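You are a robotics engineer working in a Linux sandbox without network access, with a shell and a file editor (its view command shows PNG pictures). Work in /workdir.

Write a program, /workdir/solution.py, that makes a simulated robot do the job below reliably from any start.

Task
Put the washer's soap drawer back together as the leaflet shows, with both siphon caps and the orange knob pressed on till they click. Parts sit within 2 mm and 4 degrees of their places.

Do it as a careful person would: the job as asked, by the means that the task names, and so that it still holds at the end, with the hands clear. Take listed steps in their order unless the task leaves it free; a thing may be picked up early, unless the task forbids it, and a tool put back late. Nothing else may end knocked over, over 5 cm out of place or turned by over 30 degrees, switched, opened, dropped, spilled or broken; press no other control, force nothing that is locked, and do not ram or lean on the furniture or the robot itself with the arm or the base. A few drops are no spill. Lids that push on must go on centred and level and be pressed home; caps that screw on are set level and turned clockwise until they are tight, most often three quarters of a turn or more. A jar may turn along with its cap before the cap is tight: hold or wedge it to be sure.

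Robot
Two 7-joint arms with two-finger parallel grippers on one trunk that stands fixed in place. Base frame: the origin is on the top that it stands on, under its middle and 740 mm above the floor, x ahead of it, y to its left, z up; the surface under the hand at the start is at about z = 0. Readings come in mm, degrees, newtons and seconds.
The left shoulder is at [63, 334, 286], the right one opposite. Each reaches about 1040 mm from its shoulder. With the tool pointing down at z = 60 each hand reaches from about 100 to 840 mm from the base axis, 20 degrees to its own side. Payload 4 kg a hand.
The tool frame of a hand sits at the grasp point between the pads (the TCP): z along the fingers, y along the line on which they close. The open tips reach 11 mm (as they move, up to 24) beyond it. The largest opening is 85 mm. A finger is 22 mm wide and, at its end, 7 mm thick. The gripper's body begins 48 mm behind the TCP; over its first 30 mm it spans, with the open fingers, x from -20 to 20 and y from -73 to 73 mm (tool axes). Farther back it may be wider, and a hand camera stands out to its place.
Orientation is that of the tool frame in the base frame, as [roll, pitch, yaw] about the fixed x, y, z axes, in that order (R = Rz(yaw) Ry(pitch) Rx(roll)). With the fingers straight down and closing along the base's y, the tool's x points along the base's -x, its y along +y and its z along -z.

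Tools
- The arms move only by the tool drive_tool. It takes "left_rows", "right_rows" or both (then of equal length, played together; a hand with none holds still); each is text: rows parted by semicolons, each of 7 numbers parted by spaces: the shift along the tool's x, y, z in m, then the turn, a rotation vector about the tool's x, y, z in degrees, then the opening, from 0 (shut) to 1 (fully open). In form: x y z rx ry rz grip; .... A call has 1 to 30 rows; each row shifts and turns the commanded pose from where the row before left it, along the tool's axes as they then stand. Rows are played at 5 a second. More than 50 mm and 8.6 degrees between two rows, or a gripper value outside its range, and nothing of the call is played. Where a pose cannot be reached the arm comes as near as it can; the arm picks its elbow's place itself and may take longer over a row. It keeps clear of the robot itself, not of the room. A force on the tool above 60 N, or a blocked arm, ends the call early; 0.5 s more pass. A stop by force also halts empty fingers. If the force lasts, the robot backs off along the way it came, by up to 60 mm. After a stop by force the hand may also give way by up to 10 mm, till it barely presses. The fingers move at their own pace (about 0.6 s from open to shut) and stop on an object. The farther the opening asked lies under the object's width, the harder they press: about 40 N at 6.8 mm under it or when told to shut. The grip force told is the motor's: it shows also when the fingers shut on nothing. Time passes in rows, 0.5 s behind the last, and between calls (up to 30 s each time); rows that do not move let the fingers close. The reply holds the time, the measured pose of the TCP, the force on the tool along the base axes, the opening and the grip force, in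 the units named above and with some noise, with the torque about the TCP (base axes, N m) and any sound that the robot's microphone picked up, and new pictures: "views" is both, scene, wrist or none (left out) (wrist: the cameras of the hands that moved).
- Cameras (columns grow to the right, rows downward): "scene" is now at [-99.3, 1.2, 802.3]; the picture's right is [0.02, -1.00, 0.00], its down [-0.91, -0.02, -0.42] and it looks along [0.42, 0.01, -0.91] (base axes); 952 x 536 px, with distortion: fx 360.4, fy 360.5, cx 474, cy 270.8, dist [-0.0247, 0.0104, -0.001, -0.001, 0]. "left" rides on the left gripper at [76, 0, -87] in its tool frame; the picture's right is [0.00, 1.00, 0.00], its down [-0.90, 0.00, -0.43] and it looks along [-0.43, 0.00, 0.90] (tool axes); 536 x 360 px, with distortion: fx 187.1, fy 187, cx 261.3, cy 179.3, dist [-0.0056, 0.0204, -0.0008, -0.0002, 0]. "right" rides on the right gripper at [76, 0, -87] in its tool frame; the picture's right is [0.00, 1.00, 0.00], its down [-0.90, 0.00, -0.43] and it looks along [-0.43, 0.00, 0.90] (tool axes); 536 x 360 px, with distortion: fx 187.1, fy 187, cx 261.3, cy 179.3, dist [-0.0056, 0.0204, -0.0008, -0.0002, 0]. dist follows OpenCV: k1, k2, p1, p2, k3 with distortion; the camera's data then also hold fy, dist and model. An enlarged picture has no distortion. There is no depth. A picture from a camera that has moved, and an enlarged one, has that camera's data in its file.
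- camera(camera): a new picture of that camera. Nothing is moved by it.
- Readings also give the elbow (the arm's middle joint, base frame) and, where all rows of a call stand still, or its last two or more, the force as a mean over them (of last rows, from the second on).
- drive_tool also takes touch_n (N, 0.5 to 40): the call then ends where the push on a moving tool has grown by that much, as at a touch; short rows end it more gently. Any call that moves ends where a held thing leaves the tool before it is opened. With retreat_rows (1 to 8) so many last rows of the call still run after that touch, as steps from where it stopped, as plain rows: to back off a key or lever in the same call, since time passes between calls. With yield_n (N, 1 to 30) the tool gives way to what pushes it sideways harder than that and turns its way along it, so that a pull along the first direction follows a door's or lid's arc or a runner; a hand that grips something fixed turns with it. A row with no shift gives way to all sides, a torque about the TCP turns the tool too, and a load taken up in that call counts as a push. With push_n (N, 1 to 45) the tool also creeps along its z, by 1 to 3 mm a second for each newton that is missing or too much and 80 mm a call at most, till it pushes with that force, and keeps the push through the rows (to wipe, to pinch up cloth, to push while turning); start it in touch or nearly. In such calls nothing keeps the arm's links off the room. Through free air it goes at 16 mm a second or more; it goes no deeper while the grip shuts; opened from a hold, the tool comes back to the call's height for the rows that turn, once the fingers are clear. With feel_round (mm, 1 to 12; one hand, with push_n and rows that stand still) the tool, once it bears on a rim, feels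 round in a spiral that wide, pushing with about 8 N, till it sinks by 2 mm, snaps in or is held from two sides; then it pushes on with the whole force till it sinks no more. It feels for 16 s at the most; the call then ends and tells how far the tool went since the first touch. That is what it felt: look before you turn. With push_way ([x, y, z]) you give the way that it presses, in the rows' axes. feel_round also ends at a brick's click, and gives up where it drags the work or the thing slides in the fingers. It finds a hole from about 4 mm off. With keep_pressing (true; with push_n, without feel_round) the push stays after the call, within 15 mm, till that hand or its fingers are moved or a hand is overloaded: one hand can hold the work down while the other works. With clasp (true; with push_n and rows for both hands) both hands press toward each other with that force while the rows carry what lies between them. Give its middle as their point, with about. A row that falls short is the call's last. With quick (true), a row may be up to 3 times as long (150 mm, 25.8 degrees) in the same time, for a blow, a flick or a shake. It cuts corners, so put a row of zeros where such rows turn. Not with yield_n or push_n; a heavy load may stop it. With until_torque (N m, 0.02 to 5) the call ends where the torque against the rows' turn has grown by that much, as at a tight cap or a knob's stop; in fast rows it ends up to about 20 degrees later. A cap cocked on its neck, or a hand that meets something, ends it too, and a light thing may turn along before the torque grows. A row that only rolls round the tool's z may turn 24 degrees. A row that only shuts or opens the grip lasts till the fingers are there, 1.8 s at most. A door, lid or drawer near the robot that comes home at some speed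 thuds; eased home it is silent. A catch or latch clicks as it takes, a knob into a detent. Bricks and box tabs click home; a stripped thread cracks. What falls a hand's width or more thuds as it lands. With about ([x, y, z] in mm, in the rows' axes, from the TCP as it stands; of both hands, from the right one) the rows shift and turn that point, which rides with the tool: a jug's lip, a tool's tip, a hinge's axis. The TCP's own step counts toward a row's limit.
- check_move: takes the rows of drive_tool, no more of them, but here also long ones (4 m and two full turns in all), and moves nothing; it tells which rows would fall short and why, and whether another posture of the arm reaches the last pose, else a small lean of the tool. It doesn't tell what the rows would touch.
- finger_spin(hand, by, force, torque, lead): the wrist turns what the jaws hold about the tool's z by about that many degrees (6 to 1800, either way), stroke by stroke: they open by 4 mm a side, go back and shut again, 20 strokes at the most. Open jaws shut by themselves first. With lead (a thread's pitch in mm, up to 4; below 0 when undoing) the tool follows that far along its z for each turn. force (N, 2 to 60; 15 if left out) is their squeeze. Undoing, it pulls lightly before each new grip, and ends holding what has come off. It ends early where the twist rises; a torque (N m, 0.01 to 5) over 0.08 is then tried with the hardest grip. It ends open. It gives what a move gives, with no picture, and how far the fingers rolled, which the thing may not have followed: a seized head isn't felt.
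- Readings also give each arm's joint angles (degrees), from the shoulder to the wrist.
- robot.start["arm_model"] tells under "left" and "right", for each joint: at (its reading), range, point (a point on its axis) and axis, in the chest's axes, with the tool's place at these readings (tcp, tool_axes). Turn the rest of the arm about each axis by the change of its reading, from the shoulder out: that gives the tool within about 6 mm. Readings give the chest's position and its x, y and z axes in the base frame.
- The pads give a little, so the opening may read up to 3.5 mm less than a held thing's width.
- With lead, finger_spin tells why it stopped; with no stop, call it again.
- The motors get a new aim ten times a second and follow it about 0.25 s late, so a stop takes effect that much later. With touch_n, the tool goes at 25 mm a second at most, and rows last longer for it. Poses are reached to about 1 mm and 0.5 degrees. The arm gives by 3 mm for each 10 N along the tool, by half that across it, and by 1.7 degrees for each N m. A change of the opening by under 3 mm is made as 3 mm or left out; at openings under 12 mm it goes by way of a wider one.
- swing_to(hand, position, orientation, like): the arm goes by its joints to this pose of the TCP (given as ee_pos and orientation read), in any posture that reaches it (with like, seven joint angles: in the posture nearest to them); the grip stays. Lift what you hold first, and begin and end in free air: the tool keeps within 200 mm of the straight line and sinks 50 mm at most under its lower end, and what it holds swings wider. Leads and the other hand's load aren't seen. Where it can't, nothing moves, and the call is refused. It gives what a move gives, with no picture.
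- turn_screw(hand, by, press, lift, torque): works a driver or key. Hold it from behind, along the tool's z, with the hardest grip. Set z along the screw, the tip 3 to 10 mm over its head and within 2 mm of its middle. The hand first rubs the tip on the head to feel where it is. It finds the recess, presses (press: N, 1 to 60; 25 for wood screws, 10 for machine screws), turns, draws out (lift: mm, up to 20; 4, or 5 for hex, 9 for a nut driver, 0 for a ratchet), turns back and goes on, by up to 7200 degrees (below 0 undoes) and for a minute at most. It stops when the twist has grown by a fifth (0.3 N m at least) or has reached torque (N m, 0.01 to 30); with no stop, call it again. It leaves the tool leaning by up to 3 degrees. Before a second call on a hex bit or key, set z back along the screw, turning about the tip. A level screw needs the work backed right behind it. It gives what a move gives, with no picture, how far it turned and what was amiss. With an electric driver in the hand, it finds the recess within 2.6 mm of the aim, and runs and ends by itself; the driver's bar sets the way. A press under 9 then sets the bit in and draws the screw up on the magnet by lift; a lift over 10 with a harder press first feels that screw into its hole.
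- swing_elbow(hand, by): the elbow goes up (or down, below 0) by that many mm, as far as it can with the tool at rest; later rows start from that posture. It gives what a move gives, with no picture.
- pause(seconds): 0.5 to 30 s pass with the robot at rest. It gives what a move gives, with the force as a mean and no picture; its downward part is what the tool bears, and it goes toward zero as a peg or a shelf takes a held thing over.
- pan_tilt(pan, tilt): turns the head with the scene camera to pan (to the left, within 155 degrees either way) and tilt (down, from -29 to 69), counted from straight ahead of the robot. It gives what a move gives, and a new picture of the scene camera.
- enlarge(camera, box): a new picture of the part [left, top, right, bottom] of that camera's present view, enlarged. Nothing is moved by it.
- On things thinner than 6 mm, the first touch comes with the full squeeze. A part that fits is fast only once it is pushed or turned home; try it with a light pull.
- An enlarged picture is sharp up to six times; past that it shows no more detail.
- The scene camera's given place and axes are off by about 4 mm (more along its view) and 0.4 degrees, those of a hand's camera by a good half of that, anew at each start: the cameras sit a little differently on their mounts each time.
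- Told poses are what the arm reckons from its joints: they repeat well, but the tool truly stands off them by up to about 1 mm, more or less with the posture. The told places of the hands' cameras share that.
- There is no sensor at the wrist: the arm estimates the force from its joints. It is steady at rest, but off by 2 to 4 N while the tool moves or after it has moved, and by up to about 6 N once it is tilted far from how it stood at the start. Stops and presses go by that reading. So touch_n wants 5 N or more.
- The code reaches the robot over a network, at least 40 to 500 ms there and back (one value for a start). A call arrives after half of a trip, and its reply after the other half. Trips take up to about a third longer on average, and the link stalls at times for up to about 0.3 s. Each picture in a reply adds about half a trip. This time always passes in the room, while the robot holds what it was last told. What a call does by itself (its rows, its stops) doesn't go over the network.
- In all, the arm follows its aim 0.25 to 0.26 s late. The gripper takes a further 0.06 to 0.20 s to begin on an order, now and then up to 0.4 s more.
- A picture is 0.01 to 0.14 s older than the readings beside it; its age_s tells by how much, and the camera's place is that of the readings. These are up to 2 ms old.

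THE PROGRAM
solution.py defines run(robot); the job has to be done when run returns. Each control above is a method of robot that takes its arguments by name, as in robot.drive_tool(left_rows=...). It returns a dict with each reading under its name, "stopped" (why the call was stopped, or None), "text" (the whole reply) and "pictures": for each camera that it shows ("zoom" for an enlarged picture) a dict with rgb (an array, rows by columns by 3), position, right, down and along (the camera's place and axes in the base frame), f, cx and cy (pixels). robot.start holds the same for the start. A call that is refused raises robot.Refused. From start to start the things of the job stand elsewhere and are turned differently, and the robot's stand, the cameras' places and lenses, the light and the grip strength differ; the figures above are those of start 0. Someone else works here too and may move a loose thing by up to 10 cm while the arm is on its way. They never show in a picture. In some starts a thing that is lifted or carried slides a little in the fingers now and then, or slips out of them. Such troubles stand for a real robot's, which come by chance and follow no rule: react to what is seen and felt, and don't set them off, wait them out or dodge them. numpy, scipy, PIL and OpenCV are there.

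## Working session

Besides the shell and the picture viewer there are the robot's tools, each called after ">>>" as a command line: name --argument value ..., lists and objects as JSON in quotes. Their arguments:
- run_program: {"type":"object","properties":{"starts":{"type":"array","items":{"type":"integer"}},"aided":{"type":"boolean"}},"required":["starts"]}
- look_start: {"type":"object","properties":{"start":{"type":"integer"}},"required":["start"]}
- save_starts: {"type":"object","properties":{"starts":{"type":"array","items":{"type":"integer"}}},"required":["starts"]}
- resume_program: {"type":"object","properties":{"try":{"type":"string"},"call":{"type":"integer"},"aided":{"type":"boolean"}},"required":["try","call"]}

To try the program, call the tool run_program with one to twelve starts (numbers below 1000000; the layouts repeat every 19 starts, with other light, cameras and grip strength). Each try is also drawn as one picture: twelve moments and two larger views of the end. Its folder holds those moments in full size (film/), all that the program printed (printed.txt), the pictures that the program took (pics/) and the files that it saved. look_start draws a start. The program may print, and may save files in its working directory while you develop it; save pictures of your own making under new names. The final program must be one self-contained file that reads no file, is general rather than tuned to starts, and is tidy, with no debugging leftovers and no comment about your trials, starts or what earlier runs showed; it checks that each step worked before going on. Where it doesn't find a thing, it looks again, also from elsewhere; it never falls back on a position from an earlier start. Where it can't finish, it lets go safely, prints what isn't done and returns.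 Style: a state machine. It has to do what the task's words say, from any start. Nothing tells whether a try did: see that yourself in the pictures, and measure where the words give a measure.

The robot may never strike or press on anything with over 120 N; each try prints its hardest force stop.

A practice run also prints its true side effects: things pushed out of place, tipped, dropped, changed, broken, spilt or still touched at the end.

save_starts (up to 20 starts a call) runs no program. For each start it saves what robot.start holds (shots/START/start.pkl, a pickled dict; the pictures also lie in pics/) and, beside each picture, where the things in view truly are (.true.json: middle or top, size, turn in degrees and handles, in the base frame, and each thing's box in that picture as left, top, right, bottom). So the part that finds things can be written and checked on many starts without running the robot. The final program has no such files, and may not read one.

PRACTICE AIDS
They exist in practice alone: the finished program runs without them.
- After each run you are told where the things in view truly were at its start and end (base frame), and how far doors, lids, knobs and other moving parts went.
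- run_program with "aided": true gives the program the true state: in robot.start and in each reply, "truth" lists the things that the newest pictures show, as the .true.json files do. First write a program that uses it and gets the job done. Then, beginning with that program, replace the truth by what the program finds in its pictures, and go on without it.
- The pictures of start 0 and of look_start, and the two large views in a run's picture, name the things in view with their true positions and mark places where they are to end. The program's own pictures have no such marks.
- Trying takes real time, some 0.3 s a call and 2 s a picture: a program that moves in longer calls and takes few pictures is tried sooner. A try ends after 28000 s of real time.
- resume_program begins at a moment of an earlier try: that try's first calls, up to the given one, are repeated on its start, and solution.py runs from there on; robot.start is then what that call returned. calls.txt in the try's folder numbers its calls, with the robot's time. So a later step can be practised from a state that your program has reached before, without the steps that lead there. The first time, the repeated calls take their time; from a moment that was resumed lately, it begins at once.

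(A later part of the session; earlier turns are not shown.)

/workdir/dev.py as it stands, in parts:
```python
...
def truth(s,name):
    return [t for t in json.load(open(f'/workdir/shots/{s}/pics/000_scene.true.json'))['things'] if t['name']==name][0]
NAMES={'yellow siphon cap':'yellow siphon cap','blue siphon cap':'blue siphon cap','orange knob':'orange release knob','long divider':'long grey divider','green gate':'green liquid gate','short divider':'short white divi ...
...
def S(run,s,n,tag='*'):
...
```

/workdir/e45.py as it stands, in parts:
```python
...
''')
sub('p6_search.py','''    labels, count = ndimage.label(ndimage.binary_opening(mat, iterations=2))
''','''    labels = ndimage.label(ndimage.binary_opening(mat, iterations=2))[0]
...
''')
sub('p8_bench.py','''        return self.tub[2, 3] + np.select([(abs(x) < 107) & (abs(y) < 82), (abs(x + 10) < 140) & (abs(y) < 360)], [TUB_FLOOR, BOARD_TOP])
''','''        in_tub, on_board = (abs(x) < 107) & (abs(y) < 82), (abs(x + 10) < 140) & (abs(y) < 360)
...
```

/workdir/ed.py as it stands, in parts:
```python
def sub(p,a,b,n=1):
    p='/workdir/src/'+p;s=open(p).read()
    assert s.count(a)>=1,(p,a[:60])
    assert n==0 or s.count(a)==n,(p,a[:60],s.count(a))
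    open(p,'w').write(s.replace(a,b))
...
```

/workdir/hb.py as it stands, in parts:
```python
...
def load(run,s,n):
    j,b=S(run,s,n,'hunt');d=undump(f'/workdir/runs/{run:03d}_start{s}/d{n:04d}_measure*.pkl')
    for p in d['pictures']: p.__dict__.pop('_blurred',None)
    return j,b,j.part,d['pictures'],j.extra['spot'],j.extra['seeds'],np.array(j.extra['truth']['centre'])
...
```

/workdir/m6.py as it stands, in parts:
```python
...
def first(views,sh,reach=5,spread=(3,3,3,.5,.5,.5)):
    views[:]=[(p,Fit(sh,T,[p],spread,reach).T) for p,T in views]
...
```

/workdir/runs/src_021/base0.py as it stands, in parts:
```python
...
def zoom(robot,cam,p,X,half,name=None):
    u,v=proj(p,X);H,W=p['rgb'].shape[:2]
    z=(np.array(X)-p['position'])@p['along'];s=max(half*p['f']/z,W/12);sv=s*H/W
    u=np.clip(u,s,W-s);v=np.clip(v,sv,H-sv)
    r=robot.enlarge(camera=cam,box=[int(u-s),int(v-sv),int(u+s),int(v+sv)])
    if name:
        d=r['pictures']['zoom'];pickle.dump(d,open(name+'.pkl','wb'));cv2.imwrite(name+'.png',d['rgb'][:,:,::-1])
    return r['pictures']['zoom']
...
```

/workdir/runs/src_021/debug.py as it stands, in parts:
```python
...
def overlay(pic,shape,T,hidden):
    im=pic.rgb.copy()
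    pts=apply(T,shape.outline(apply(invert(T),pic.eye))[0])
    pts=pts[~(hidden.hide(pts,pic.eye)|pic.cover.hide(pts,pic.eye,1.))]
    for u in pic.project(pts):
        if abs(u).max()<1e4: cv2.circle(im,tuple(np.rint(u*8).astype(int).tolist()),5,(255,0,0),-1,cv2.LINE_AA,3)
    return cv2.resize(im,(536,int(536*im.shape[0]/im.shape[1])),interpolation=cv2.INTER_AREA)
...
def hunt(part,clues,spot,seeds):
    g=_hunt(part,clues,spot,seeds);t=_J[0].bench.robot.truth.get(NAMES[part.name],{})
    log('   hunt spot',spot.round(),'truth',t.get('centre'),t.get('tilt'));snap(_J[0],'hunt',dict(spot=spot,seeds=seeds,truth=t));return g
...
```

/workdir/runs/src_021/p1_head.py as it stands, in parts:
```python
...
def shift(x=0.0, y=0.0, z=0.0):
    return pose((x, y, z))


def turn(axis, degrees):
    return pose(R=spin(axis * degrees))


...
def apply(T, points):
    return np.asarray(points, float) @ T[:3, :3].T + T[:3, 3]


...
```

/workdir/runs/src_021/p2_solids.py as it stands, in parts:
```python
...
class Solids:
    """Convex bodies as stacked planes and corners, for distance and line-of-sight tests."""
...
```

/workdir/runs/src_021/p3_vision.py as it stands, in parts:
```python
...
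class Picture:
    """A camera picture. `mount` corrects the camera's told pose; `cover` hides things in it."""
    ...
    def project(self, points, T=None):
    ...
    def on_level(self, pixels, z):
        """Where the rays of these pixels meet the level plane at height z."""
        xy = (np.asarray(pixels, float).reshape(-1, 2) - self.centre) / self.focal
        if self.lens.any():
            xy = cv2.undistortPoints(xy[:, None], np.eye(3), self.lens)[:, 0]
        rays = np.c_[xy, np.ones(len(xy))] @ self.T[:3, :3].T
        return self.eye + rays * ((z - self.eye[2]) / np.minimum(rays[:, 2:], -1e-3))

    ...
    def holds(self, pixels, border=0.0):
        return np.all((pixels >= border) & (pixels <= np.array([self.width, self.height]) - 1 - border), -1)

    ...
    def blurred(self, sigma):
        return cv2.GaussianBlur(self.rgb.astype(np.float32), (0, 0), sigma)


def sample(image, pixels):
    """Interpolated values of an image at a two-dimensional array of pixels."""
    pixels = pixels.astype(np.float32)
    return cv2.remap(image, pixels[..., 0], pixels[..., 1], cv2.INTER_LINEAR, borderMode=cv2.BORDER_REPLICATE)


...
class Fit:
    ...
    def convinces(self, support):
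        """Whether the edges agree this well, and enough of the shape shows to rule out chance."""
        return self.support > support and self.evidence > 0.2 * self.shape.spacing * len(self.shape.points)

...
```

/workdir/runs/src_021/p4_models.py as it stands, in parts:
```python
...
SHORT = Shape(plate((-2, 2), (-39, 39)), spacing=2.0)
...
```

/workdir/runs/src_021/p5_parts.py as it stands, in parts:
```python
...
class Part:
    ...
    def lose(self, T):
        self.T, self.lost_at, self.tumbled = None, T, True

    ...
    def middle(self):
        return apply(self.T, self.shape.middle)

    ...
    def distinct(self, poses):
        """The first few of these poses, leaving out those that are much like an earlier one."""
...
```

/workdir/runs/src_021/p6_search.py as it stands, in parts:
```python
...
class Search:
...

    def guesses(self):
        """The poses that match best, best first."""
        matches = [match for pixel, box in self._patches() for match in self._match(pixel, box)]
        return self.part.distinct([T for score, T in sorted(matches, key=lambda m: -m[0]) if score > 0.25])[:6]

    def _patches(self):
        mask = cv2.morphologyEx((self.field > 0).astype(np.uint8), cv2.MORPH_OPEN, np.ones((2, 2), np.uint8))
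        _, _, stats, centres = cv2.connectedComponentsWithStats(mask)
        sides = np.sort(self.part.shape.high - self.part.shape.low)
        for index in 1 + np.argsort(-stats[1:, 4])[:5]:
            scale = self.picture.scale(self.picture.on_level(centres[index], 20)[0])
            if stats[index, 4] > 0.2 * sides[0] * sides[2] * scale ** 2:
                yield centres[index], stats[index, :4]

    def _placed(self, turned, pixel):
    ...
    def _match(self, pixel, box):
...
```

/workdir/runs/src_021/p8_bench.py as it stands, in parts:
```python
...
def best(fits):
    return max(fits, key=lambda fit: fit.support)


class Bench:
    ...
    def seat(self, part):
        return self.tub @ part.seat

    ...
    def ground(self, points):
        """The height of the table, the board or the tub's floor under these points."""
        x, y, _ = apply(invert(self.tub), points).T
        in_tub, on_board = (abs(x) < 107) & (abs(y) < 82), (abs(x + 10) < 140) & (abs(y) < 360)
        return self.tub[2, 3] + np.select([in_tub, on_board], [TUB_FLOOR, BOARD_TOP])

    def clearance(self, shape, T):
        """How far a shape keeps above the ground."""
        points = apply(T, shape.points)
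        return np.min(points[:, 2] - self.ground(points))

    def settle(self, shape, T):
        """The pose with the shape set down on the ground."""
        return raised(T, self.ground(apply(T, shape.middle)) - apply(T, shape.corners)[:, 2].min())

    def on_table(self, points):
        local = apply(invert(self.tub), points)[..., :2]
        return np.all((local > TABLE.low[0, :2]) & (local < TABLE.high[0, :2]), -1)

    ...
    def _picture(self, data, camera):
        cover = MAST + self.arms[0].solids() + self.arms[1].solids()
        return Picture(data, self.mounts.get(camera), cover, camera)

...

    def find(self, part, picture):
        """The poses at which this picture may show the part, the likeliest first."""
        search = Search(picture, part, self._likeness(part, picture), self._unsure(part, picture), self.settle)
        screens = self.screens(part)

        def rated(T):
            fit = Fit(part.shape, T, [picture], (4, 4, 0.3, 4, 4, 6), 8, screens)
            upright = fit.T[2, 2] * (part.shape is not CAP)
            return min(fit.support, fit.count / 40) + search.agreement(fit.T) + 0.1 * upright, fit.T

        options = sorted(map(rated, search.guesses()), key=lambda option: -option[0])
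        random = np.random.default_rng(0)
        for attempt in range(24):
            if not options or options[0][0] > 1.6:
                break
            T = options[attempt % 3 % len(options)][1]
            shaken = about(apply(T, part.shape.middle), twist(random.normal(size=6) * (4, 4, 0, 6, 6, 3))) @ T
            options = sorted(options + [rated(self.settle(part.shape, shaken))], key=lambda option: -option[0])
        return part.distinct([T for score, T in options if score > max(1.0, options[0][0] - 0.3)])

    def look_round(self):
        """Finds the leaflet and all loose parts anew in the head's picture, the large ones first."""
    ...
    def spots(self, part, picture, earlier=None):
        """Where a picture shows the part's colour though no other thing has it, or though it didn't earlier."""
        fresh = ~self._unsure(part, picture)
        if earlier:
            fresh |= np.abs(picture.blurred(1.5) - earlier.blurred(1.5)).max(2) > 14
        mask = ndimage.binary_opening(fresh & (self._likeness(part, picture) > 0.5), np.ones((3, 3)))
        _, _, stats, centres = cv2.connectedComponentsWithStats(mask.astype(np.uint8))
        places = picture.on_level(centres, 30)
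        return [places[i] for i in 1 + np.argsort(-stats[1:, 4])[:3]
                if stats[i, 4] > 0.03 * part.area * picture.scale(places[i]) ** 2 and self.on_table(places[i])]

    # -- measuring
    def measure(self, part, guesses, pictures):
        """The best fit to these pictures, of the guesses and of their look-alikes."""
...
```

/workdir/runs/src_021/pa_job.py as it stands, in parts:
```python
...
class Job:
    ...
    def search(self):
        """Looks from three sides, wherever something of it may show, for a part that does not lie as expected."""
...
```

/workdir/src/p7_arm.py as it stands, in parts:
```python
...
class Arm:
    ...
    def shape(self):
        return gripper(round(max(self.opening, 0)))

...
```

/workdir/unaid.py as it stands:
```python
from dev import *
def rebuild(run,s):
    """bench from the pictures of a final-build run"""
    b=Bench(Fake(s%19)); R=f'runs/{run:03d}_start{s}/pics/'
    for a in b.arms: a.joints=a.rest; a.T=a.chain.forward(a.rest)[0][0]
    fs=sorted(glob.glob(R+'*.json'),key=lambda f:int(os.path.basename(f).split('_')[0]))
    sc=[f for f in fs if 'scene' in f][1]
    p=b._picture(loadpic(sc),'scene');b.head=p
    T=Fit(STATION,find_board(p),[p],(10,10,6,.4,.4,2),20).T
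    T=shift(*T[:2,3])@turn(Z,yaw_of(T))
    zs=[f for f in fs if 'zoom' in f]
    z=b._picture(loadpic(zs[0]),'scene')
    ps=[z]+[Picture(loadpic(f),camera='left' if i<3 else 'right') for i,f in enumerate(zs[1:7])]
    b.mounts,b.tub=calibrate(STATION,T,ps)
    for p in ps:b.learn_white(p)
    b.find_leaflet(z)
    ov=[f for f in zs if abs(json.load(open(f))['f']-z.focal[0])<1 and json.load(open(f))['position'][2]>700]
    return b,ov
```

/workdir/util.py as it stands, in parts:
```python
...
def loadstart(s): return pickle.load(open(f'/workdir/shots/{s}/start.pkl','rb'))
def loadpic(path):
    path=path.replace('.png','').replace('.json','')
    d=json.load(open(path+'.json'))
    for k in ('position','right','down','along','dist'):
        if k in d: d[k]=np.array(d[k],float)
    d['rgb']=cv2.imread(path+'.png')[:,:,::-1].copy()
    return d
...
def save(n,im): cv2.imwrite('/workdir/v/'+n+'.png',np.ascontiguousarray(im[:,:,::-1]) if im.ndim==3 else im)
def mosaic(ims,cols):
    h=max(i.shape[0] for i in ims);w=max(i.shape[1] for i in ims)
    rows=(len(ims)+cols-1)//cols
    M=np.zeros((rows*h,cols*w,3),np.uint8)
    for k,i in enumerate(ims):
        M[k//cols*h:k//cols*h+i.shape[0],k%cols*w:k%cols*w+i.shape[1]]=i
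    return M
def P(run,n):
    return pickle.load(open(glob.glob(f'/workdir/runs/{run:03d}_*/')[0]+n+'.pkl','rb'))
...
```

>>> save_starts --starts '[420,421,422,423,424,425,426,427,428,429,430,431,432,433,434,435,436,437,438,439]'

```text
shots/420: start.pkl, pics/000_scene.true.json, pics/000_right.true.json, pics/000_left.true.json
shots/421: start.pkl, pics/000_scene.true.json, pics/000_right.true.json, pics/000_left.true.json
shots/422: start.pkl, pics/000_scene.true.json, pics/000_right.true.json, pics/000_left.true.json
shots/423: start.pkl, pics/000_scene.true.json, pics/000_right.true.json, pics/000_left.true.json
shots/424: start.pkl, pics/000_scene.true.json, pics/000_right.true.json, pics/000_left.true.json
shots/425: start.pkl, pics/000_scene.true.json, pics/000_right.true.json, pics/000_left.true.json
shots/426: start.pkl, pics/000_scene.true.json, pics/000_right.true.json, pics/000_left.true.json
shots/427: start.pkl, pics/000_scene.true.json, pics/000_right.true.json, pics/000_left.true.json
shots/428: start.pkl, pics/000_scene.true.json, pics/000_right.true.json, pics/000_left.true.json
shots/429: start.pkl, pics/000_scene.true.json, pics/000_right.true.json, pics/000_left.true.json
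shots/430: start.pkl, pics/000_scene.true.json, pics/000_right.true.json, pics/000_left.true.json
shots/431: start.pkl, pics/000_scene.true.json, pics/000_right.true.json, pics/000_left.true.json
shots/432: start.pkl, pics/000_scene.true.json, pics/000_right.true.json, pics/000_left.true.json
shots/433: start.pkl, pics/000_scene.true.json, pics/000_right.true.json, pics/000_left.true.json
shots/434: start.pkl, pics/000_scene.true.json, pics/000_right.true.json, pics/000_left.true.json
shots/435: start.pkl, pics/000_scene.true.json, pics/000_right.true.json, pics/000_left.true.json
shots/436: start.pkl, pics/000_scene.true.json, pics/000_right.true.json, pics/000_left.true.json
shots/437: start.pkl, pics/000_scene.true.json, pics/000_right.true.json, pics/000_left.true.json
shots/438: start.pkl, pics/000_scene.true.json, pics/000_right.true.json, pics/000_left.true.json
shots/439: start.pkl, pics/000_scene.true.json, pics/000_right.true.json, pics/000_left.true.json
```

>>> save_starts --starts '[440,441,442,443,444,445,446,447,448,449,450,451,452,453,454,455,456,457,458,459]'

```text
shots/440: start.pkl, pics/000_scene.true.json, pics/000_right.true.json, pics/000_left.true.json
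shots/441: start.pkl, pics/000_scene.true.json, pics/000_right.true.json, pics/000_left.true.json
shots/442: start.pkl, pics/000_scene.true.json, pics/000_right.true.json, pics/000_left.true.json
shots/443: start.pkl, pics/000_scene.true.json, pics/000_right.true.json, pics/000_left.true.json
shots/444: start.pkl, pics/000_scene.true.json, pics/000_right.true.json, pics/000_left.true.json
shots/445: start.pkl, pics/000_scene.true.json, pics/000_right.true.json, pics/000_left.true.json
shots/446: start.pkl, pics/000_scene.true.json, pics/000_right.true.json, pics/000_left.true.json
shots/447: start.pkl, pics/000_scene.true.json, pics/000_right.true.json, pics/000_left.true.json
shots/448: start.pkl, pics/000_scene.true.json, pics/000_right.true.json, pics/000_left.true.json
shots/449: start.pkl, pics/000_scene.true.json, pics/000_right.true.json, pics/000_left.true.json
shots/450: start.pkl, pics/000_scene.true.json, pics/000_right.true.json, pics/000_left.true.json
shots/451: start.pkl, pics/000_scene.true.json, pics/000_right.true.json, pics/000_left.true.json
shots/452: start.pkl, pics/000_scene.true.json, pics/000_right.true.json, pics/000_left.true.json
shots/453: start.pkl, pics/000_scene.true.json, pics/000_right.true.json, pics/000_left.true.json
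shots/454: start.pkl, pics/000_scene.true.json, pics/000_right.true.json, pics/000_left.true.json
shots/455: start.pkl, pics/000_scene.true.json, pics/000_right.true.json, pics/000_left.true.json
shots/456: start.pkl, pics/000_scene.true.json, pics/000_right.true.json, pics/000_left.true.json
shots/457: start.pkl, pics/000_scene.true.json, pics/000_right.true.json, pics/000_left.true.json
shots/458: start.pkl, pics/000_scene.true.json, pics/000_right.true.json, pics/000_left.true.json
shots/459: start.pkl, pics/000_scene.true.json, pics/000_right.true.json, pics/000_left.true.json
```

>>> save_starts --starts '[460,461,462,463,464,465,466,467,468,469,470,471,472,473,474,475,476,477,478,479]'

```text
shots/460: start.pkl, pics/000_scene.true.json, pics/000_right.true.json, pics/000_left.true.json
shots/461: start.pkl, pics/000_scene.true.json, pics/000_right.true.json, pics/000_left.true.json
shots/462: start.pkl, pics/000_scene.true.json, pics/000_right.true.json, pics/000_left.true.json
shots/463: start.pkl, pics/000_scene.true.json, pics/000_right.true.json, pics/000_left.true.json
shots/464: start.pkl, pics/000_scene.true.json, pics/000_right.true.json, pics/000_left.true.json
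shots/465: start.pkl, pics/000_scene.true.json, pics/000_right.true.json, pics/000_left.true.json
shots/466: start.pkl, pics/000_scene.true.json, pics/000_right.true.json, pics/000_left.true.json
shots/467: start.pkl, pics/000_scene.true.json, pics/000_right.true.json, pics/000_left.true.json
shots/468: start.pkl, pics/000_scene.true.json, pics/000_right.true.json, pics/000_left.true.json
shots/469: start.pkl, pics/000_scene.true.json, pics/000_right.true.json, pics/000_left.true.json
shots/470: start.pkl, pics/000_scene.true.json, pics/000_right.true.json, pics/000_left.true.json
shots/471: start.pkl, pics/000_scene.true.json, pics/000_right.true.json, pics/000_left.true.json
shots/472: start.pkl, pics/000_scene.true.json, pics/000_right.true.json, pics/000_left.true.json
shots/473: start.pkl, pics/000_scene.true.json, pics/000_right.true.json, pics/000_left.true.json
shots/474: start.pkl, pics/000_scene.true.json, pics/000_right.true.json, pics/000_left.true.json
shots/475: start.pkl, pics/000_scene.true.json, pics/000_right.true.json, pics/000_left.true.json
shots/476: start.pkl, pics/000_scene.true.json, pics/000_right.true.json, pics/000_left.true.json
shots/477: start.pkl, pics/000_scene.true.json, pics/000_right.true.json, pics/000_left.true.json
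shots/478: start.pkl, pics/000_scene.true.json, pics/000_right.true.json, pics/000_left.true.json
shots/479: start.pkl, pics/000_scene.true.json, pics/000_right.true.json, pics/000_left.true.json
```

>>> save_starts --starts '[480,481,482,483,484,485,486,487,488,489,490,491,492,493,494,495,496,497,498,499]'

```text
shots/480: start.pkl, pics/000_scene.true.json, pics/000_right.true.json, pics/000_left.true.json
shots/481: start.pkl, pics/000_scene.true.json, pics/000_right.true.json, pics/000_left.true.json
shots/482: start.pkl, pics/000_scene.true.json, pics/000_right.true.json, pics/000_left.true.json
shots/483: start.pkl, pics/000_scene.true.json, pics/000_right.true.json, pics/000_left.true.json
shots/484: start.pkl, pics/000_scene.true.json, pics/000_right.true.json, pics/000_left.true.json
shots/485: start.pkl, pics/000_scene.true.json, pics/000_right.true.json, pics/000_left.true.json
shots/486: start.pkl, pics/000_scene.true.json, pics/000_right.true.json, pics/000_left.true.json
shots/487: start.pkl, pics/000_scene.true.json, pics/000_right.true.json, pics/000_left.true.json
shots/488: start.pkl, pics/000_scene.true.json, pics/000_right.true.json, pics/000_left.true.json
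shots/489: start.pkl, pics/000_scene.true.json, pics/000_right.true.json, pics/000_left.true.json
shots/490: start.pkl, pics/000_scene.true.json, pics/000_right.true.json, pics/000_left.true.json
shots/491: start.pkl, pics/000_scene.true.json, pics/000_right.true.json, pics/000_left.true.json
shots/492: start.pkl, pics/000_scene.true.json, pics/000_right.true.json, pics/000_left.true.json
shots/493: start.pkl, pics/000_scene.true.json, pics/000_right.true.json, pics/000_left.true.json
shots/494: start.pkl, pics/000_scene.true.json, pics/000_right.true.json, pics/000_left.true.json
shots/495: start.pkl, pics/000_scene.true.json, pics/000_right.true.json, pics/000_left.true.json
shots/496: start.pkl, pics/000_scene.true.json, pics/000_right.true.json, pics/000_left.true.json
shots/497: start.pkl, pics/000_scene.true.json, pics/000_right.true.json, pics/000_left.true.json
shots/498: start.pkl, pics/000_scene.true.json, pics/000_right.true.json, pics/000_left.true.json
shots/499: start.pkl, pics/000_scene.true.json, pics/000_right.true.json, pics/000_left.true.json
```

>>> save_starts --starts '[500,501,502,503,504,505,506,507,508,509,510,511,512,513,514,515,516,517,518,519]'

```text
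shots/500: start.pkl, pics/000_scene.true.json, pics/000_right.true.json, pics/000_left.true.json
shots/501: start.pkl, pics/000_scene.true.json, pics/000_right.true.json, pics/000_left.true.json
shots/502: start.pkl, pics/000_scene.true.json, pics/000_right.true.json, pics/000_left.true.json
shots/503: start.pkl, pics/000_scene.true.json, pics/000_right.true.json, pics/000_left.true.json
shots/504: start.pkl, pics/000_scene.true.json, pics/000_right.true.json, pics/000_left.true.json
shots/505: start.pkl, pics/000_scene.true.json, pics/000_right.true.json, pics/000_left.true.json
shots/506: start.pkl, pics/000_scene.true.json, pics/000_right.true.json, pics/000_left.true.json
shots/507: start.pkl, pics/000_scene.true.json, pics/000_right.true.json, pics/000_left.true.json
shots/508: start.pkl, pics/000_scene.true.json, pics/000_right.true.json, pics/000_left.true.json
shots/509: start.pkl, pics/000_scene.true.json, pics/000_right.true.json, pics/000_left.true.json
shots/510: start.pkl, pics/000_scene.true.json, pics/000_right.true.json, pics/000_left.true.json
shots/511: start.pkl, pics/000_scene.true.json, pics/000_right.true.json, pics/000_left.true.json
shots/512: start.pkl, pics/000_scene.true.json, pics/000_right.true.json, pics/000_left.true.json
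shots/513: start.pkl, pics/000_scene.true.json, pics/000_right.true.json, pics/000_left.true.json
shots/514: start.pkl, pics/000_scene.true.json, pics/000_right.true.json, pics/000_left.true.json
shots/515: start.pkl, pics/000_scene.true.json, pics/000_right.true.json, pics/000_left.true.json
shots/516: start.pkl, pics/000_scene.true.json, pics/000_right.true.json, pics/000_left.true.json
shots/517: start.pkl, pics/000_scene.true.json, pics/000_right.true.json, pics/000_left.true.json
shots/518: start.pkl, pics/000_scene.true.json, pics/000_right.true.json, pics/000_left.true.json
shots/519: start.pkl, pics/000_scene.true.json, pics/000_right.true.json, pics/000_left.true.json
```

>>> save_starts --starts '[520,521,522,523,524,525,526,527,528,529,530,531,532,533,534,535,536,537,538,209]'

```text
shots/520: start.pkl, pics/000_scene.true.json, pics/000_right.true.json, pics/000_left.true.json
shots/521: start.pkl, pics/000_scene.true.json, pics/000_right.true.json, pics/000_left.true.json
shots/522: start.pkl, pics/000_scene.true.json, pics/000_right.true.json, pics/000_left.true.json
shots/523: start.pkl, pics/000_scene.true.json, pics/000_right.true.json, pics/000_left.true.json
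shots/524: start.pkl, pics/000_scene.true.json, pics/000_right.true.json, pics/000_left.true.json
shots/525: start.pkl, pics/000_scene.true.json, pics/000_right.true.json, pics/000_left.true.json
shots/526: start.pkl, pics/000_scene.true.json, pics/000_right.true.json, pics/000_left.true.json
shots/527: start.pkl, pics/000_scene.true.json, pics/000_right.true.json, pics/000_left.true.json
shots/528: start.pkl, pics/000_scene.true.json, pics/000_right.true.json, pics/000_left.true.json
shots/529: start.pkl, pics/000_scene.true.json, pics/000_right.true.json, pics/000_left.true.json
shots/530: start.pkl, pics/000_scene.true.json, pics/000_right.true.json, pics/000_left.true.json
shots/531: start.pkl, pics/000_scene.true.json, pics/000_right.true.json, pics/000_left.true.json
shots/532: start.pkl, pics/000_scene.true.json, pics/000_right.true.json, pics/000_left.true.json
shots/533: start.pkl, pics/000_scene.true.json, pics/000_right.true.json, pics/000_left.true.json
shots/534: start.pkl, pics/000_scene.true.json, pics/000_right.true.json, pics/000_left.true.json
shots/535: start.pkl, pics/000_scene.true.json, pics/000_right.true.json, pics/000_left.true.json
shots/536: start.pkl, pics/000_scene.true.json, pics/000_right.true.json, pics/000_left.true.json
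shots/537: start.pkl, pics/000_scene.true.json, pics/000_right.true.json, pics/000_left.true.json
shots/538: start.pkl, pics/000_scene.true.json, pics/000_right.true.json, pics/000_left.true.json
shots/209: start.pkl, pics/000_scene.true.json, pics/000_right.true.json, pics/000_left.true.json
```

```bash
cd /workdir; cat > expo.py <<'E'
from dev import *
rows=[]
for s in [209]+list(range(400,539)):
    st=loadstart(s); p=Picture(st['pictures']['scene'])
    t=truth(s,'soap drawer tub') if any(x['name']=='soap drawer tub' for x in json.load(open(f'/workdir/shots/{s}/pics/000_scene.true.json'))['things']) else None
    r=[s]
    for cam in ('scene','left','right'):
        rgb=st['pictures'][cam]['rgb'].astype(np.float32)
        hsv=cv2.cvtColor(rgb/255,cv2.COLOR_RGB2HSV)
        q=Picture(st['pictures'][cam])
        # table wood: points on the level z=0 near the robot
        pts=np.array([[(x,y,0) for x in range(100,600,10)] for y in range(-520,560,10)],float)
        px=q.project(pts);ok=q.holds(px)
        c=sample(rgb,px)[ok]
        wood=c[(c[:,0]>=c[:,2])&(c[:,1]<=c[:,0]+3)&(c.max(1)>90)]
        m=np.median(wood,0) if len(wood)>50 else np.full(3,np.nan)
        g=rgb.mean(2);noise=np.median(np.abs(g-cv2.medianBlur(g,3)))
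        sharp=np.percentile(np.abs(cv2.Laplacian(cv2.GaussianBlur(g,(0,0),.7),cv2.CV_32F)),99.5)
        r+=[*m,noise,sharp,(rgb.min(2)>250).mean()]
    rows.append(r)
A=np.array(rows);np.save('expo.npy',A)
for i,cam in enumerate(('scene','left','right')):
    o=1+6*i
    for name,v in (('bright',A[:,o+2]),('dark',-A[:,o+1]),('warm',A[:,o]/A[:,o+2]),('noise',A[:,o+3]),('blur',-A[:,o+4]),('sat',A[:,o+5])):
        k=np.argsort(-np.nan_to_num(v,nan=-1e9))[:6]
        print(cam,name,[(int(A[j,0]),round(abs(v[j]),2)) for j in k],'med',round(abs(np.nanmedian(v)),2))
E
python3 expo.py | sed 's/np.float64//g'
```

```text
scene bright [(209, (221.97)), (417, (201.25)), (457, (185.8)), (496, (185.42)), (403, (185.36)), (499, (184.98))] med 159.21
scene dark [(512, (136.71)), (488, (146.16)), (435, (150.38)), (418, (151.62)), (493, (158.29)), (465, (160.43))] med 185.95
scene warm [(511, (1.52)), (485, (1.47)), (435, (1.45)), (451, (1.45)), (407, (1.43)), (406, (1.41))] med 1.26
scene noise [(402, (1.0)), (405, (1.0)), (412, (1.0)), (416, (1.0)), (450, (1.0)), (446, (1.0))] med 0.33
scene blur [(512, (33.07)), (427, (37.11)), (535, (41.32)), (495, (41.34)), (431, (42.26)), (530, (42.44))] med 54.51
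scene sat [(209, (0.2)), (417, (0.08)), (449, (0.04)), (499, (0.04)), (460, (0.03)), (451, (0.03))] med 0.0
left bright [(538, (222.95)), (472, (209.12)), (458, (206.91)), (518, (200.96)), (494, (200.6)), (428, (198.46))] med 161.04
left dark [(418, (139.25)), (451, (152.92)), (474, (154.27)), (479, (158.25)), (537, (158.56)), (488, (160.0))] med 188.93
left warm [(516, (1.63)), (439, (1.55)), (462, (1.44)), (537, (1.43)), (441, (1.41)), (496, (1.4))] med 1.26
left noise [(402, (1.0)), (403, (1.0)), (404, (1.0)), (407, (1.0)), (422, (1.0)), (431, (1.0))] med 0.33
left blur [(519, (24.92)), (521, (27.5)), (440, (27.94)), (479, (28.16)), (415, (29.16)), (500, (30.49))] med 51.45
left sat [(538, (0.14)), (458, (0.11)), (494, (0.09)), (518, (0.09)), (515, (0.07)), (502, (0.06))] med 0.0
right bright [(458, (203.34)), (411, (194.11)), (475, (193.52)), (499, (189.32)), (469, (188.04)), (449, (187.31))] med 158.49
right dark [(488, (139.21)), (418, (144.16)), (516, (147.98)), (507, (148.41)), (417, (151.75)), (490, (154.57))] med 184.49
right warm [(451, (1.57)), (465, (1.45)), (537, (1.43)), (209, (1.43)), (409, (1.43)), (435, (1.41))] med 1.25
right noise [(404, (1.0)), (425, (1.0)), (423, (1.0)), (444, (1.0)), (445, (1.0)), (435, (1.0))] med 0.33
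right blur [(488, (23.1)), (507, (23.57)), (411, (24.09)), (429, (25.84)), (462, (25.92)), (478, (25.94))] med 45.28
right sat [(475, (0.16)), (406, (0.09)), (499, (0.08)), (469, (0.07)), (506, (0.04)), (511, (0.03))] med 0.0
```

```bash
cd /workdir; python3 - <<'E'
from unaid import *
b,ov=rebuild(21,209)
pic=b._picture(loadpic(ov[6]),'scene')
pts=apply(b.tub,np.array([[(x,y,0) for x in range(-150,130,4)] for y in list(range(-470,-390,2))+list(range(400,470,2))],float))
c=sample(pic.blurred(.7),pic.project(pts)).reshape(-1,3)
print('table',np.percentile(c,[5,25,50,75,95,99],axis=0).round())
T=b.settle(SHORT,shift(365,375,0)@turn(Z,0))
print('short',[pic.rgb[v,u].tolist() for u,v in((215,165),(215,170),(215,175),(215,180),(190,172),(240,172))])
print('front',[pic.rgb[v,u].tolist() for u,v in((700,388),(700,394),(700,398),(760,365),(760,372),(730,358))])
fs=sorted(glob.glob('runs/021_start209/pics/*zoom.json'))
fs=[f for f in fs if 394<int(f[-13:-10])<419]
print([f[-13:-10] for f in fs])
save('a',mosaic([lab(cv2.resize(loadpic(f)['rgb'],(400,260)),f[-13:-10]) for f in fs],4))
E
```

```text
table [[253. 253. 202.]
 [254. 254. 217.]
 [254. 254. 231.]
 [255. 255. 247.]
 [255. 255. 255.]
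 [255. 255. 255.]]
short [[255, 254, 250], [254, 253, 241], [255, 253, 232], [238, 222, 202], [253, 242, 221], [254, 255, 239]]
front [[254, 255, 254], [255, 255, 255], [255, 255, 255], [255, 254, 255], [255, 255, 255], [216, 224, 226]]
['395', '398', '402', '405', '406', '410', '414', '416']
```

View /workdir/v/a.png

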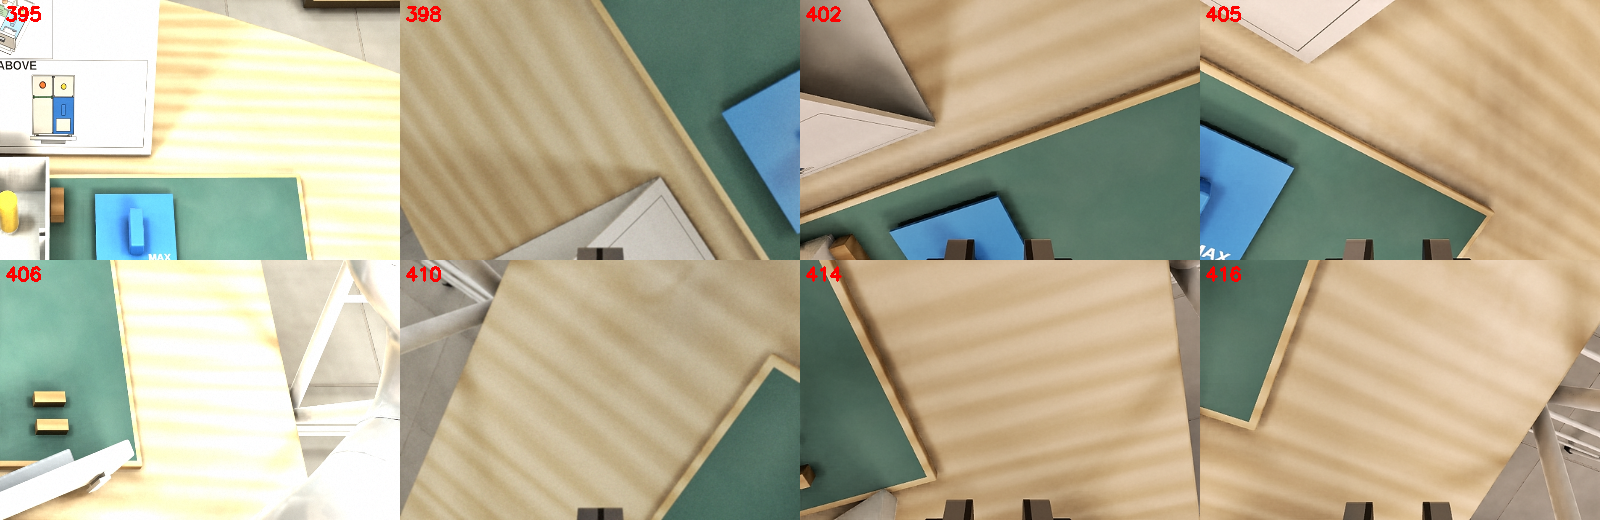

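```bash
cd /workdir; cat hb.py | head -60; echo ------; cat hb2.py | head -40; sed -n 140,200p src/p3_vision.py | head -5; nproc
```

```text
from dev import *
import re,sys
def cases(runs=(15,17,18,19),far=False):
    for run in runs:
        for f in sorted(glob.glob(f'runs/{run:03d}_start*/s*_hunt.pkl')):
            s=int(f.split('start')[1].split('/')[0]);n=int(f[-13:-9])
            x=pickle.load(open(f,'rb'))['extra'];t=x['truth'].get('centre')
            if t is None or not glob.glob(f'runs/{run:03d}_start{s}/d{n:04d}_measure*.pkl'): continue
            if (np.linalg.norm((t-x['spot'])[:2])<70)!=far: yield run,s,n
def load(run,s,n):
    j,b=S(run,s,n,'hunt');d=undump(f'/workdir/runs/{run:03d}_start{s}/d{n:04d}_measure*.pkl')
    for p in d['pictures']: p.__dict__.pop('_blurred',None)
    return j,b,j.part,d['pictures'],j.extra['spot'],j.extra['seeds'],np.array(j.extra['truth']['centre'])
def one(c):
    j,b,p,ps,spot,seeds,t=load(*c)
    g=hunt(p,[b.clues(p,q,spot) for q in ps],spot,seeds);f=b.measure(p,g,ps)
    return p.name[:6],np.linalg.norm(apply(f.T,p.shape.middle)-t),f.support,f.evidence/(p.shape.spacing*len(p.shape.points))
if __name__=='__main__':
    C=list(cases());print(len(C),[(p.name[:6],int(p.shape.spacing*len(p.shape.points))) for p in leaflet_parts()])
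    for c in ((19,124,516),(19,124,542),(19,134,486)):
        print(c,['%s d%.0f %.2f %.2f'%one(c) for _ in range(3)])
------
from hb import *
import multiprocessing as mp
if __name__=='__main__':
    C=list(cases());F=list(cases(far=True))
    with mp.Pool(2) as P: R=P.map(one,C+F,1)
    pickle.dump((C,F,R),open('hb.pkl','wb'))
    print('near',len(C),'ok',sum(r[1]<8 for r in R[:len(C)]))
    for c,r in zip(C,R):
        if r[1]>=8 or r[2]<.78 or r[3]<.5: print('  ',c,'%s d%.0f %.2f %.2f'%r)
    print('far')
    for c,r in zip(F,R[len(C):]): print('  ',c,'%s d%.0f %.2f %.2f'%r)
        return self.support > support and self.evidence > 0.2 * self.shape.spacing * len(self.shape.points)

    def _scans(self, reach):
        """The scans of all pictures, and how their edge points move with each unknown."""
        scans, rates = [], []
2
```

```bash
cd /workdir; cat > ph.py <<'E'
from unaid import *
b,ov=rebuild(21,209)
pic=b._picture(loadpic(ov[6]),'scene');b.overview=lambda arm=None:pic
for p in b.parts[:5]: p.placed=True;p.T=b.seat(p)
b.look_round();part=b.parts[5];part.lose(None)
R='runs/021_start209/pics/'
ps=[b._picture(loadpic(R+'406_zoom'),'scene')]+[Picture(loadpic(R+n+'_zoom'),b.mounts[c],camera=c) for n,c in(('410','left'),('414','right'),('416','right'))]
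spot=b.spots(part,pic)[1];print([s.round() for s in b.spots(part,pic)])
spot=ps[0].on_level([ps[0].width/2,ps[0].height/2],30)[0]
clues=[b.clues(part,p,spot) for p in ps]
ims=[]
for k in range(3):
    fit=b.measure(part,hunt(part,clues,spot,[b.seat(part)]),ps)
    print(fit.support,fit.evidence,fit.convinces(.58),apply(fit.T,part.shape.middle),b.clearance(part.shape,fit.T))
    ims+=[cv2.resize(overlay(p,[(part.shape,fit.T)],1),(400,260)) for p in ps]
save('a',mosaic(ims,4))
E
python3 ph.py
```

```text
[array([ 239., -327.,   30.]), array([  97., -187.,   30.]), array([138.,  -9.,  30.])]
0.6401555235910337 155.23349147956094 True [ 207.71 -452.35    8.94] -7.378889071084803
0.6286644032942261 157.50245529303572 True [ 209.74 -456.23   -3.63] -8.375603405377337
0.5937866694667834 109.71287317452348 True [ 277.27 -441.65   35.45] -3.898268403713317
```

View /workdir/v/a.png

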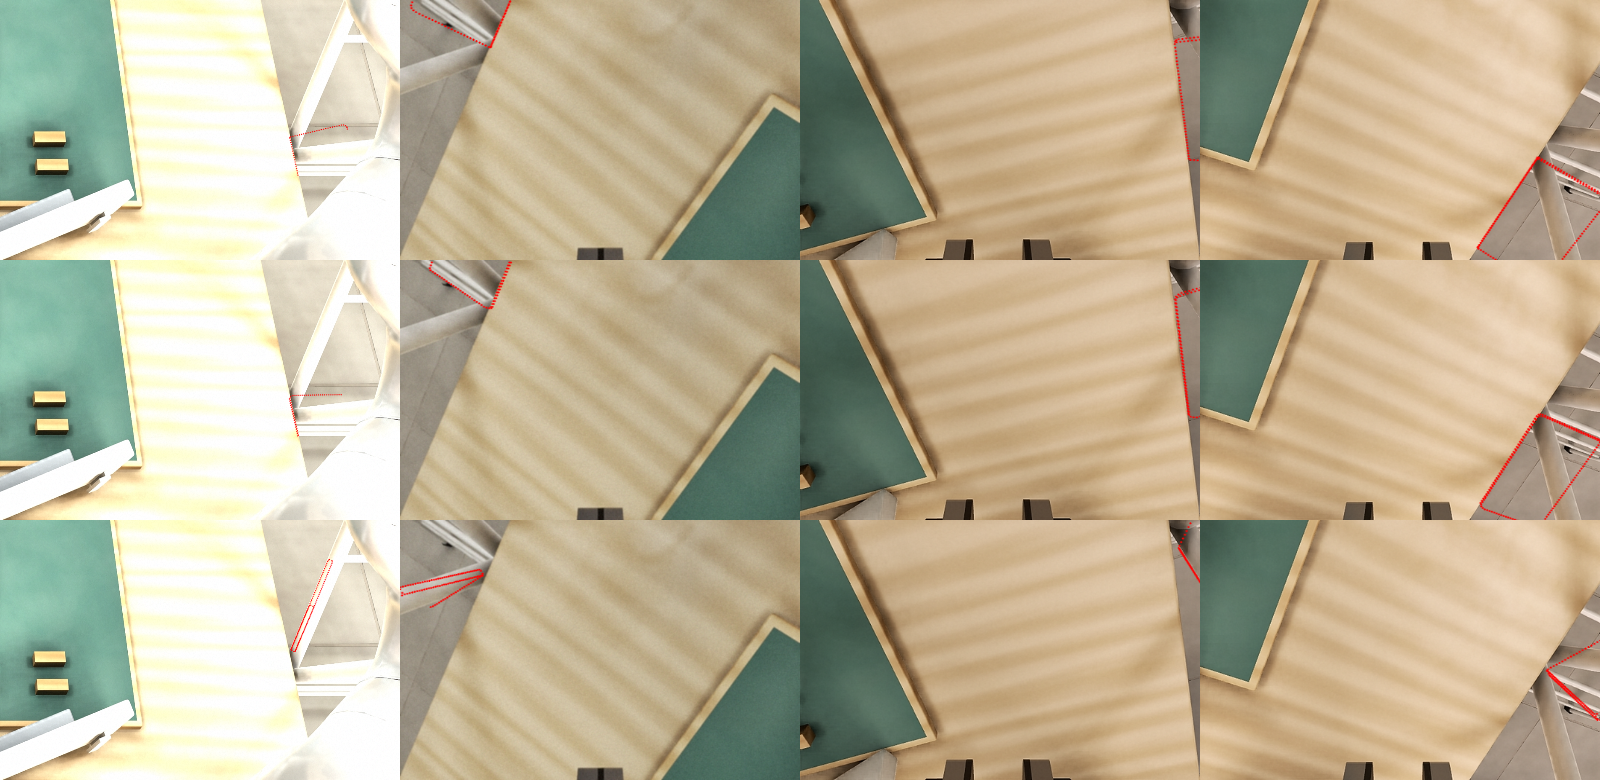

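```bash
cd /workdir; cat ed.py; grep -n "^TABLE\|^MAST\|^BOOM\|^AIRER" -A2 src/p4_models.py src/p7_arm.py | cut -c1-170; python3 - <<'E'
from ed import *
sub('p6_search.py','''    def guesses(self):
        """The poses that match best, best first."""
        matches = [match for pixel, box in self._patches() for match in self._match(pixel, box)]
        return self.part.distinct([T for score, T in sorted(matches, key=lambda m: -m[0]) if score > 0.25])[:6]

    def _patches(self):
        mask = cv2.morphologyEx((self.field > 0).astype(np.uint8), cv2.MORPH_OPEN, np.ones((2, 2), np.uint8))
        _, _, stats, centres = cv2.connectedComponentsWithStats(mask)
        sides = np.sort(self.part.shape.high - self.part.shape.low)
        for index in 1 + np.argsort(-stats[1:, 4])[:5]:
            scale = self.picture.scale(self.picture.on_level(centres[index], 20)[0])
            if stats[index, 4] > 0.2 * sides[0] * sides[2] * scale ** 2:
                yield centres[index], stats[index, :4]
''','''    def guesses(self, patches):
        """The poses that match these patches (middle pixel, box) best."""
        matches = [match for pixel, box in patches for match in self._match(pixel, box)]
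        return self.part.distinct([T for score, T in sorted(matches, key=lambda m: -m[0]) if score > 0.25])
''')
sub('p8_bench.py','''    def find(self, part, picture):
''','''    def _patches(self, picture, mask, area):
        """The largest patches of a mask, over this area: those on the board, and those on the table beside it.

        They are kept apart because in bright light the table's grain passes for white.
        """
        _, _, stats, pixels = cv2.connectedComponentsWithStats(mask.astype(np.uint8))
        places = picture.on_level(pixels, 20)
        large = [i for i in 1 + np.argsort(-stats[1:, 4]) if stats[i, 4] > area * picture.scale(places[i]) ** 2]
        on_board = self.ground(places) > self.tub[2, 3]
        return [[(pixels[i], stats[i, :4]) for i in large if on_board[i] == side][:4] for side in (True, False)]

    def find(self, part, picture):
''')
sub('p8_bench.py','''        options = sorted(map(rated, search.guesses()), key=lambda option: -option[0])
''','''        mask = ndimage.binary_opening(search.field > 0, np.ones((2, 2)))
        groups = self._patches(picture, mask, 0.2 * part.size.min() * part.size.max())
        options = sorted((rated(T) for group in groups for T in search.guesses(group)), key=lambda option: -option[0])
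''')
sub('p8_bench.py','''        _, _, stats, centres = cv2.connectedComponentsWithStats(mask.astype(np.uint8))
        places = picture.on_level(centres, 30)
        return [places[i] for i in 1 + np.argsort(-stats[1:, 4])[:3]
                if stats[i, 4] > 0.03 * part.area * picture.scale(places[i]) ** 2 and self.on_table(places[i])]
''','''        groups = self._patches(picture, mask, 0.03 * part.area)
        places = [picture.on_level(pixel, 30)[0] for group in groups for pixel, _ in group[:2]]
        return [place for place in places if self.on_table(place)]
''')
E
cat > fb.py <<'E'
"""find benchmark on the survey sets"""
from dev import *
import multiprocessing as mp,sys
def load(run,s):
    f=glob.glob(f'runs/{run:03d}_start{s}/s*_set.pkl')[0];j,b=S(run,s,int(f[-12:-8]),'set');ps=[]
    for x in j.extra['pictures']:
        p=Picture.__new__(Picture);p.__dict__.update(x);p.cover=Solids(*x['cover']);ps.append(p)
    return j,b,ps,j.extra['truth']
def one(c):
    j,b,ps,tr=load(*c);b.overview=lambda arm=None:ps[2];t=time.process_time();b.look_round();out=[]
    for p in b.parts:
        d=None if p.T is None else np.linalg.norm((p.middle()-tr[NAMES[p.name]]['centre'])[:2])
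        if d is None or d>9: out.append((p.name,d))
    return c,round(time.process_time()-t,1),out
if __name__=='__main__':
    C=[(int(f[5:8]),int(f.split('start')[1].split('/')[0])) for f in sorted(glob.glob('runs/*/s*_set.pkl'))]
    with mp.Pool(2) as P:
        for r in P.map(one,C,1): print(*r)
E
python3 fb.py
```

```text
def sub(p,a,b,n=1):
    p='/workdir/src/'+p;s=open(p).read()
    assert s.count(a)>=1,(p,a[:60])
    assert n==0 or s.count(a)==n,(p,a[:60],s.count(a))
    open(p,'w').write(s.replace(a,b))
def between(p,a,b,new):
    p='/workdir/src/'+p;s=open(p).read()
    i=s.index(a);j=s.index(b,i) if b else len(s)
    open(p,'w').write(s[:i]+new+s[j:])
src/p4_models.py:79:TABLE = Solids.of([Block((-420, 260), (-520, 520), (-40, 0))])
src/p4_models.py-80-LEAFLET = Shape([Block((0, 5), (-210, 210), (0, 303))], spacing=10.0)
src/p4_models.py:81:AIRER = Solids.of([Block((-700, 800), (-900, -530), (-740, 1200))])
src/p4_models.py:82:MAST = Solids.of([Round((0, 0), (56, 56), (0, 260))])
src/p4_models.py:83:BOOM = Solids.of([Round((-50, 0), (75, 75), (260, 900))])
(22, 209) 11.6 []
(22, 300) 6.3 []
(22, 301) 5.3 []
(22, 302) 7.0 []
(22, 303) 7.1 []
(22, 304) 6.6 []
(22, 305) 5.0 []
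(22, 306) 5.2 []
(22, 307) 5.5 []
(22, 308) 5.7 []
(22, 309) 5.8 []
(22, 310) 4.1 []
```

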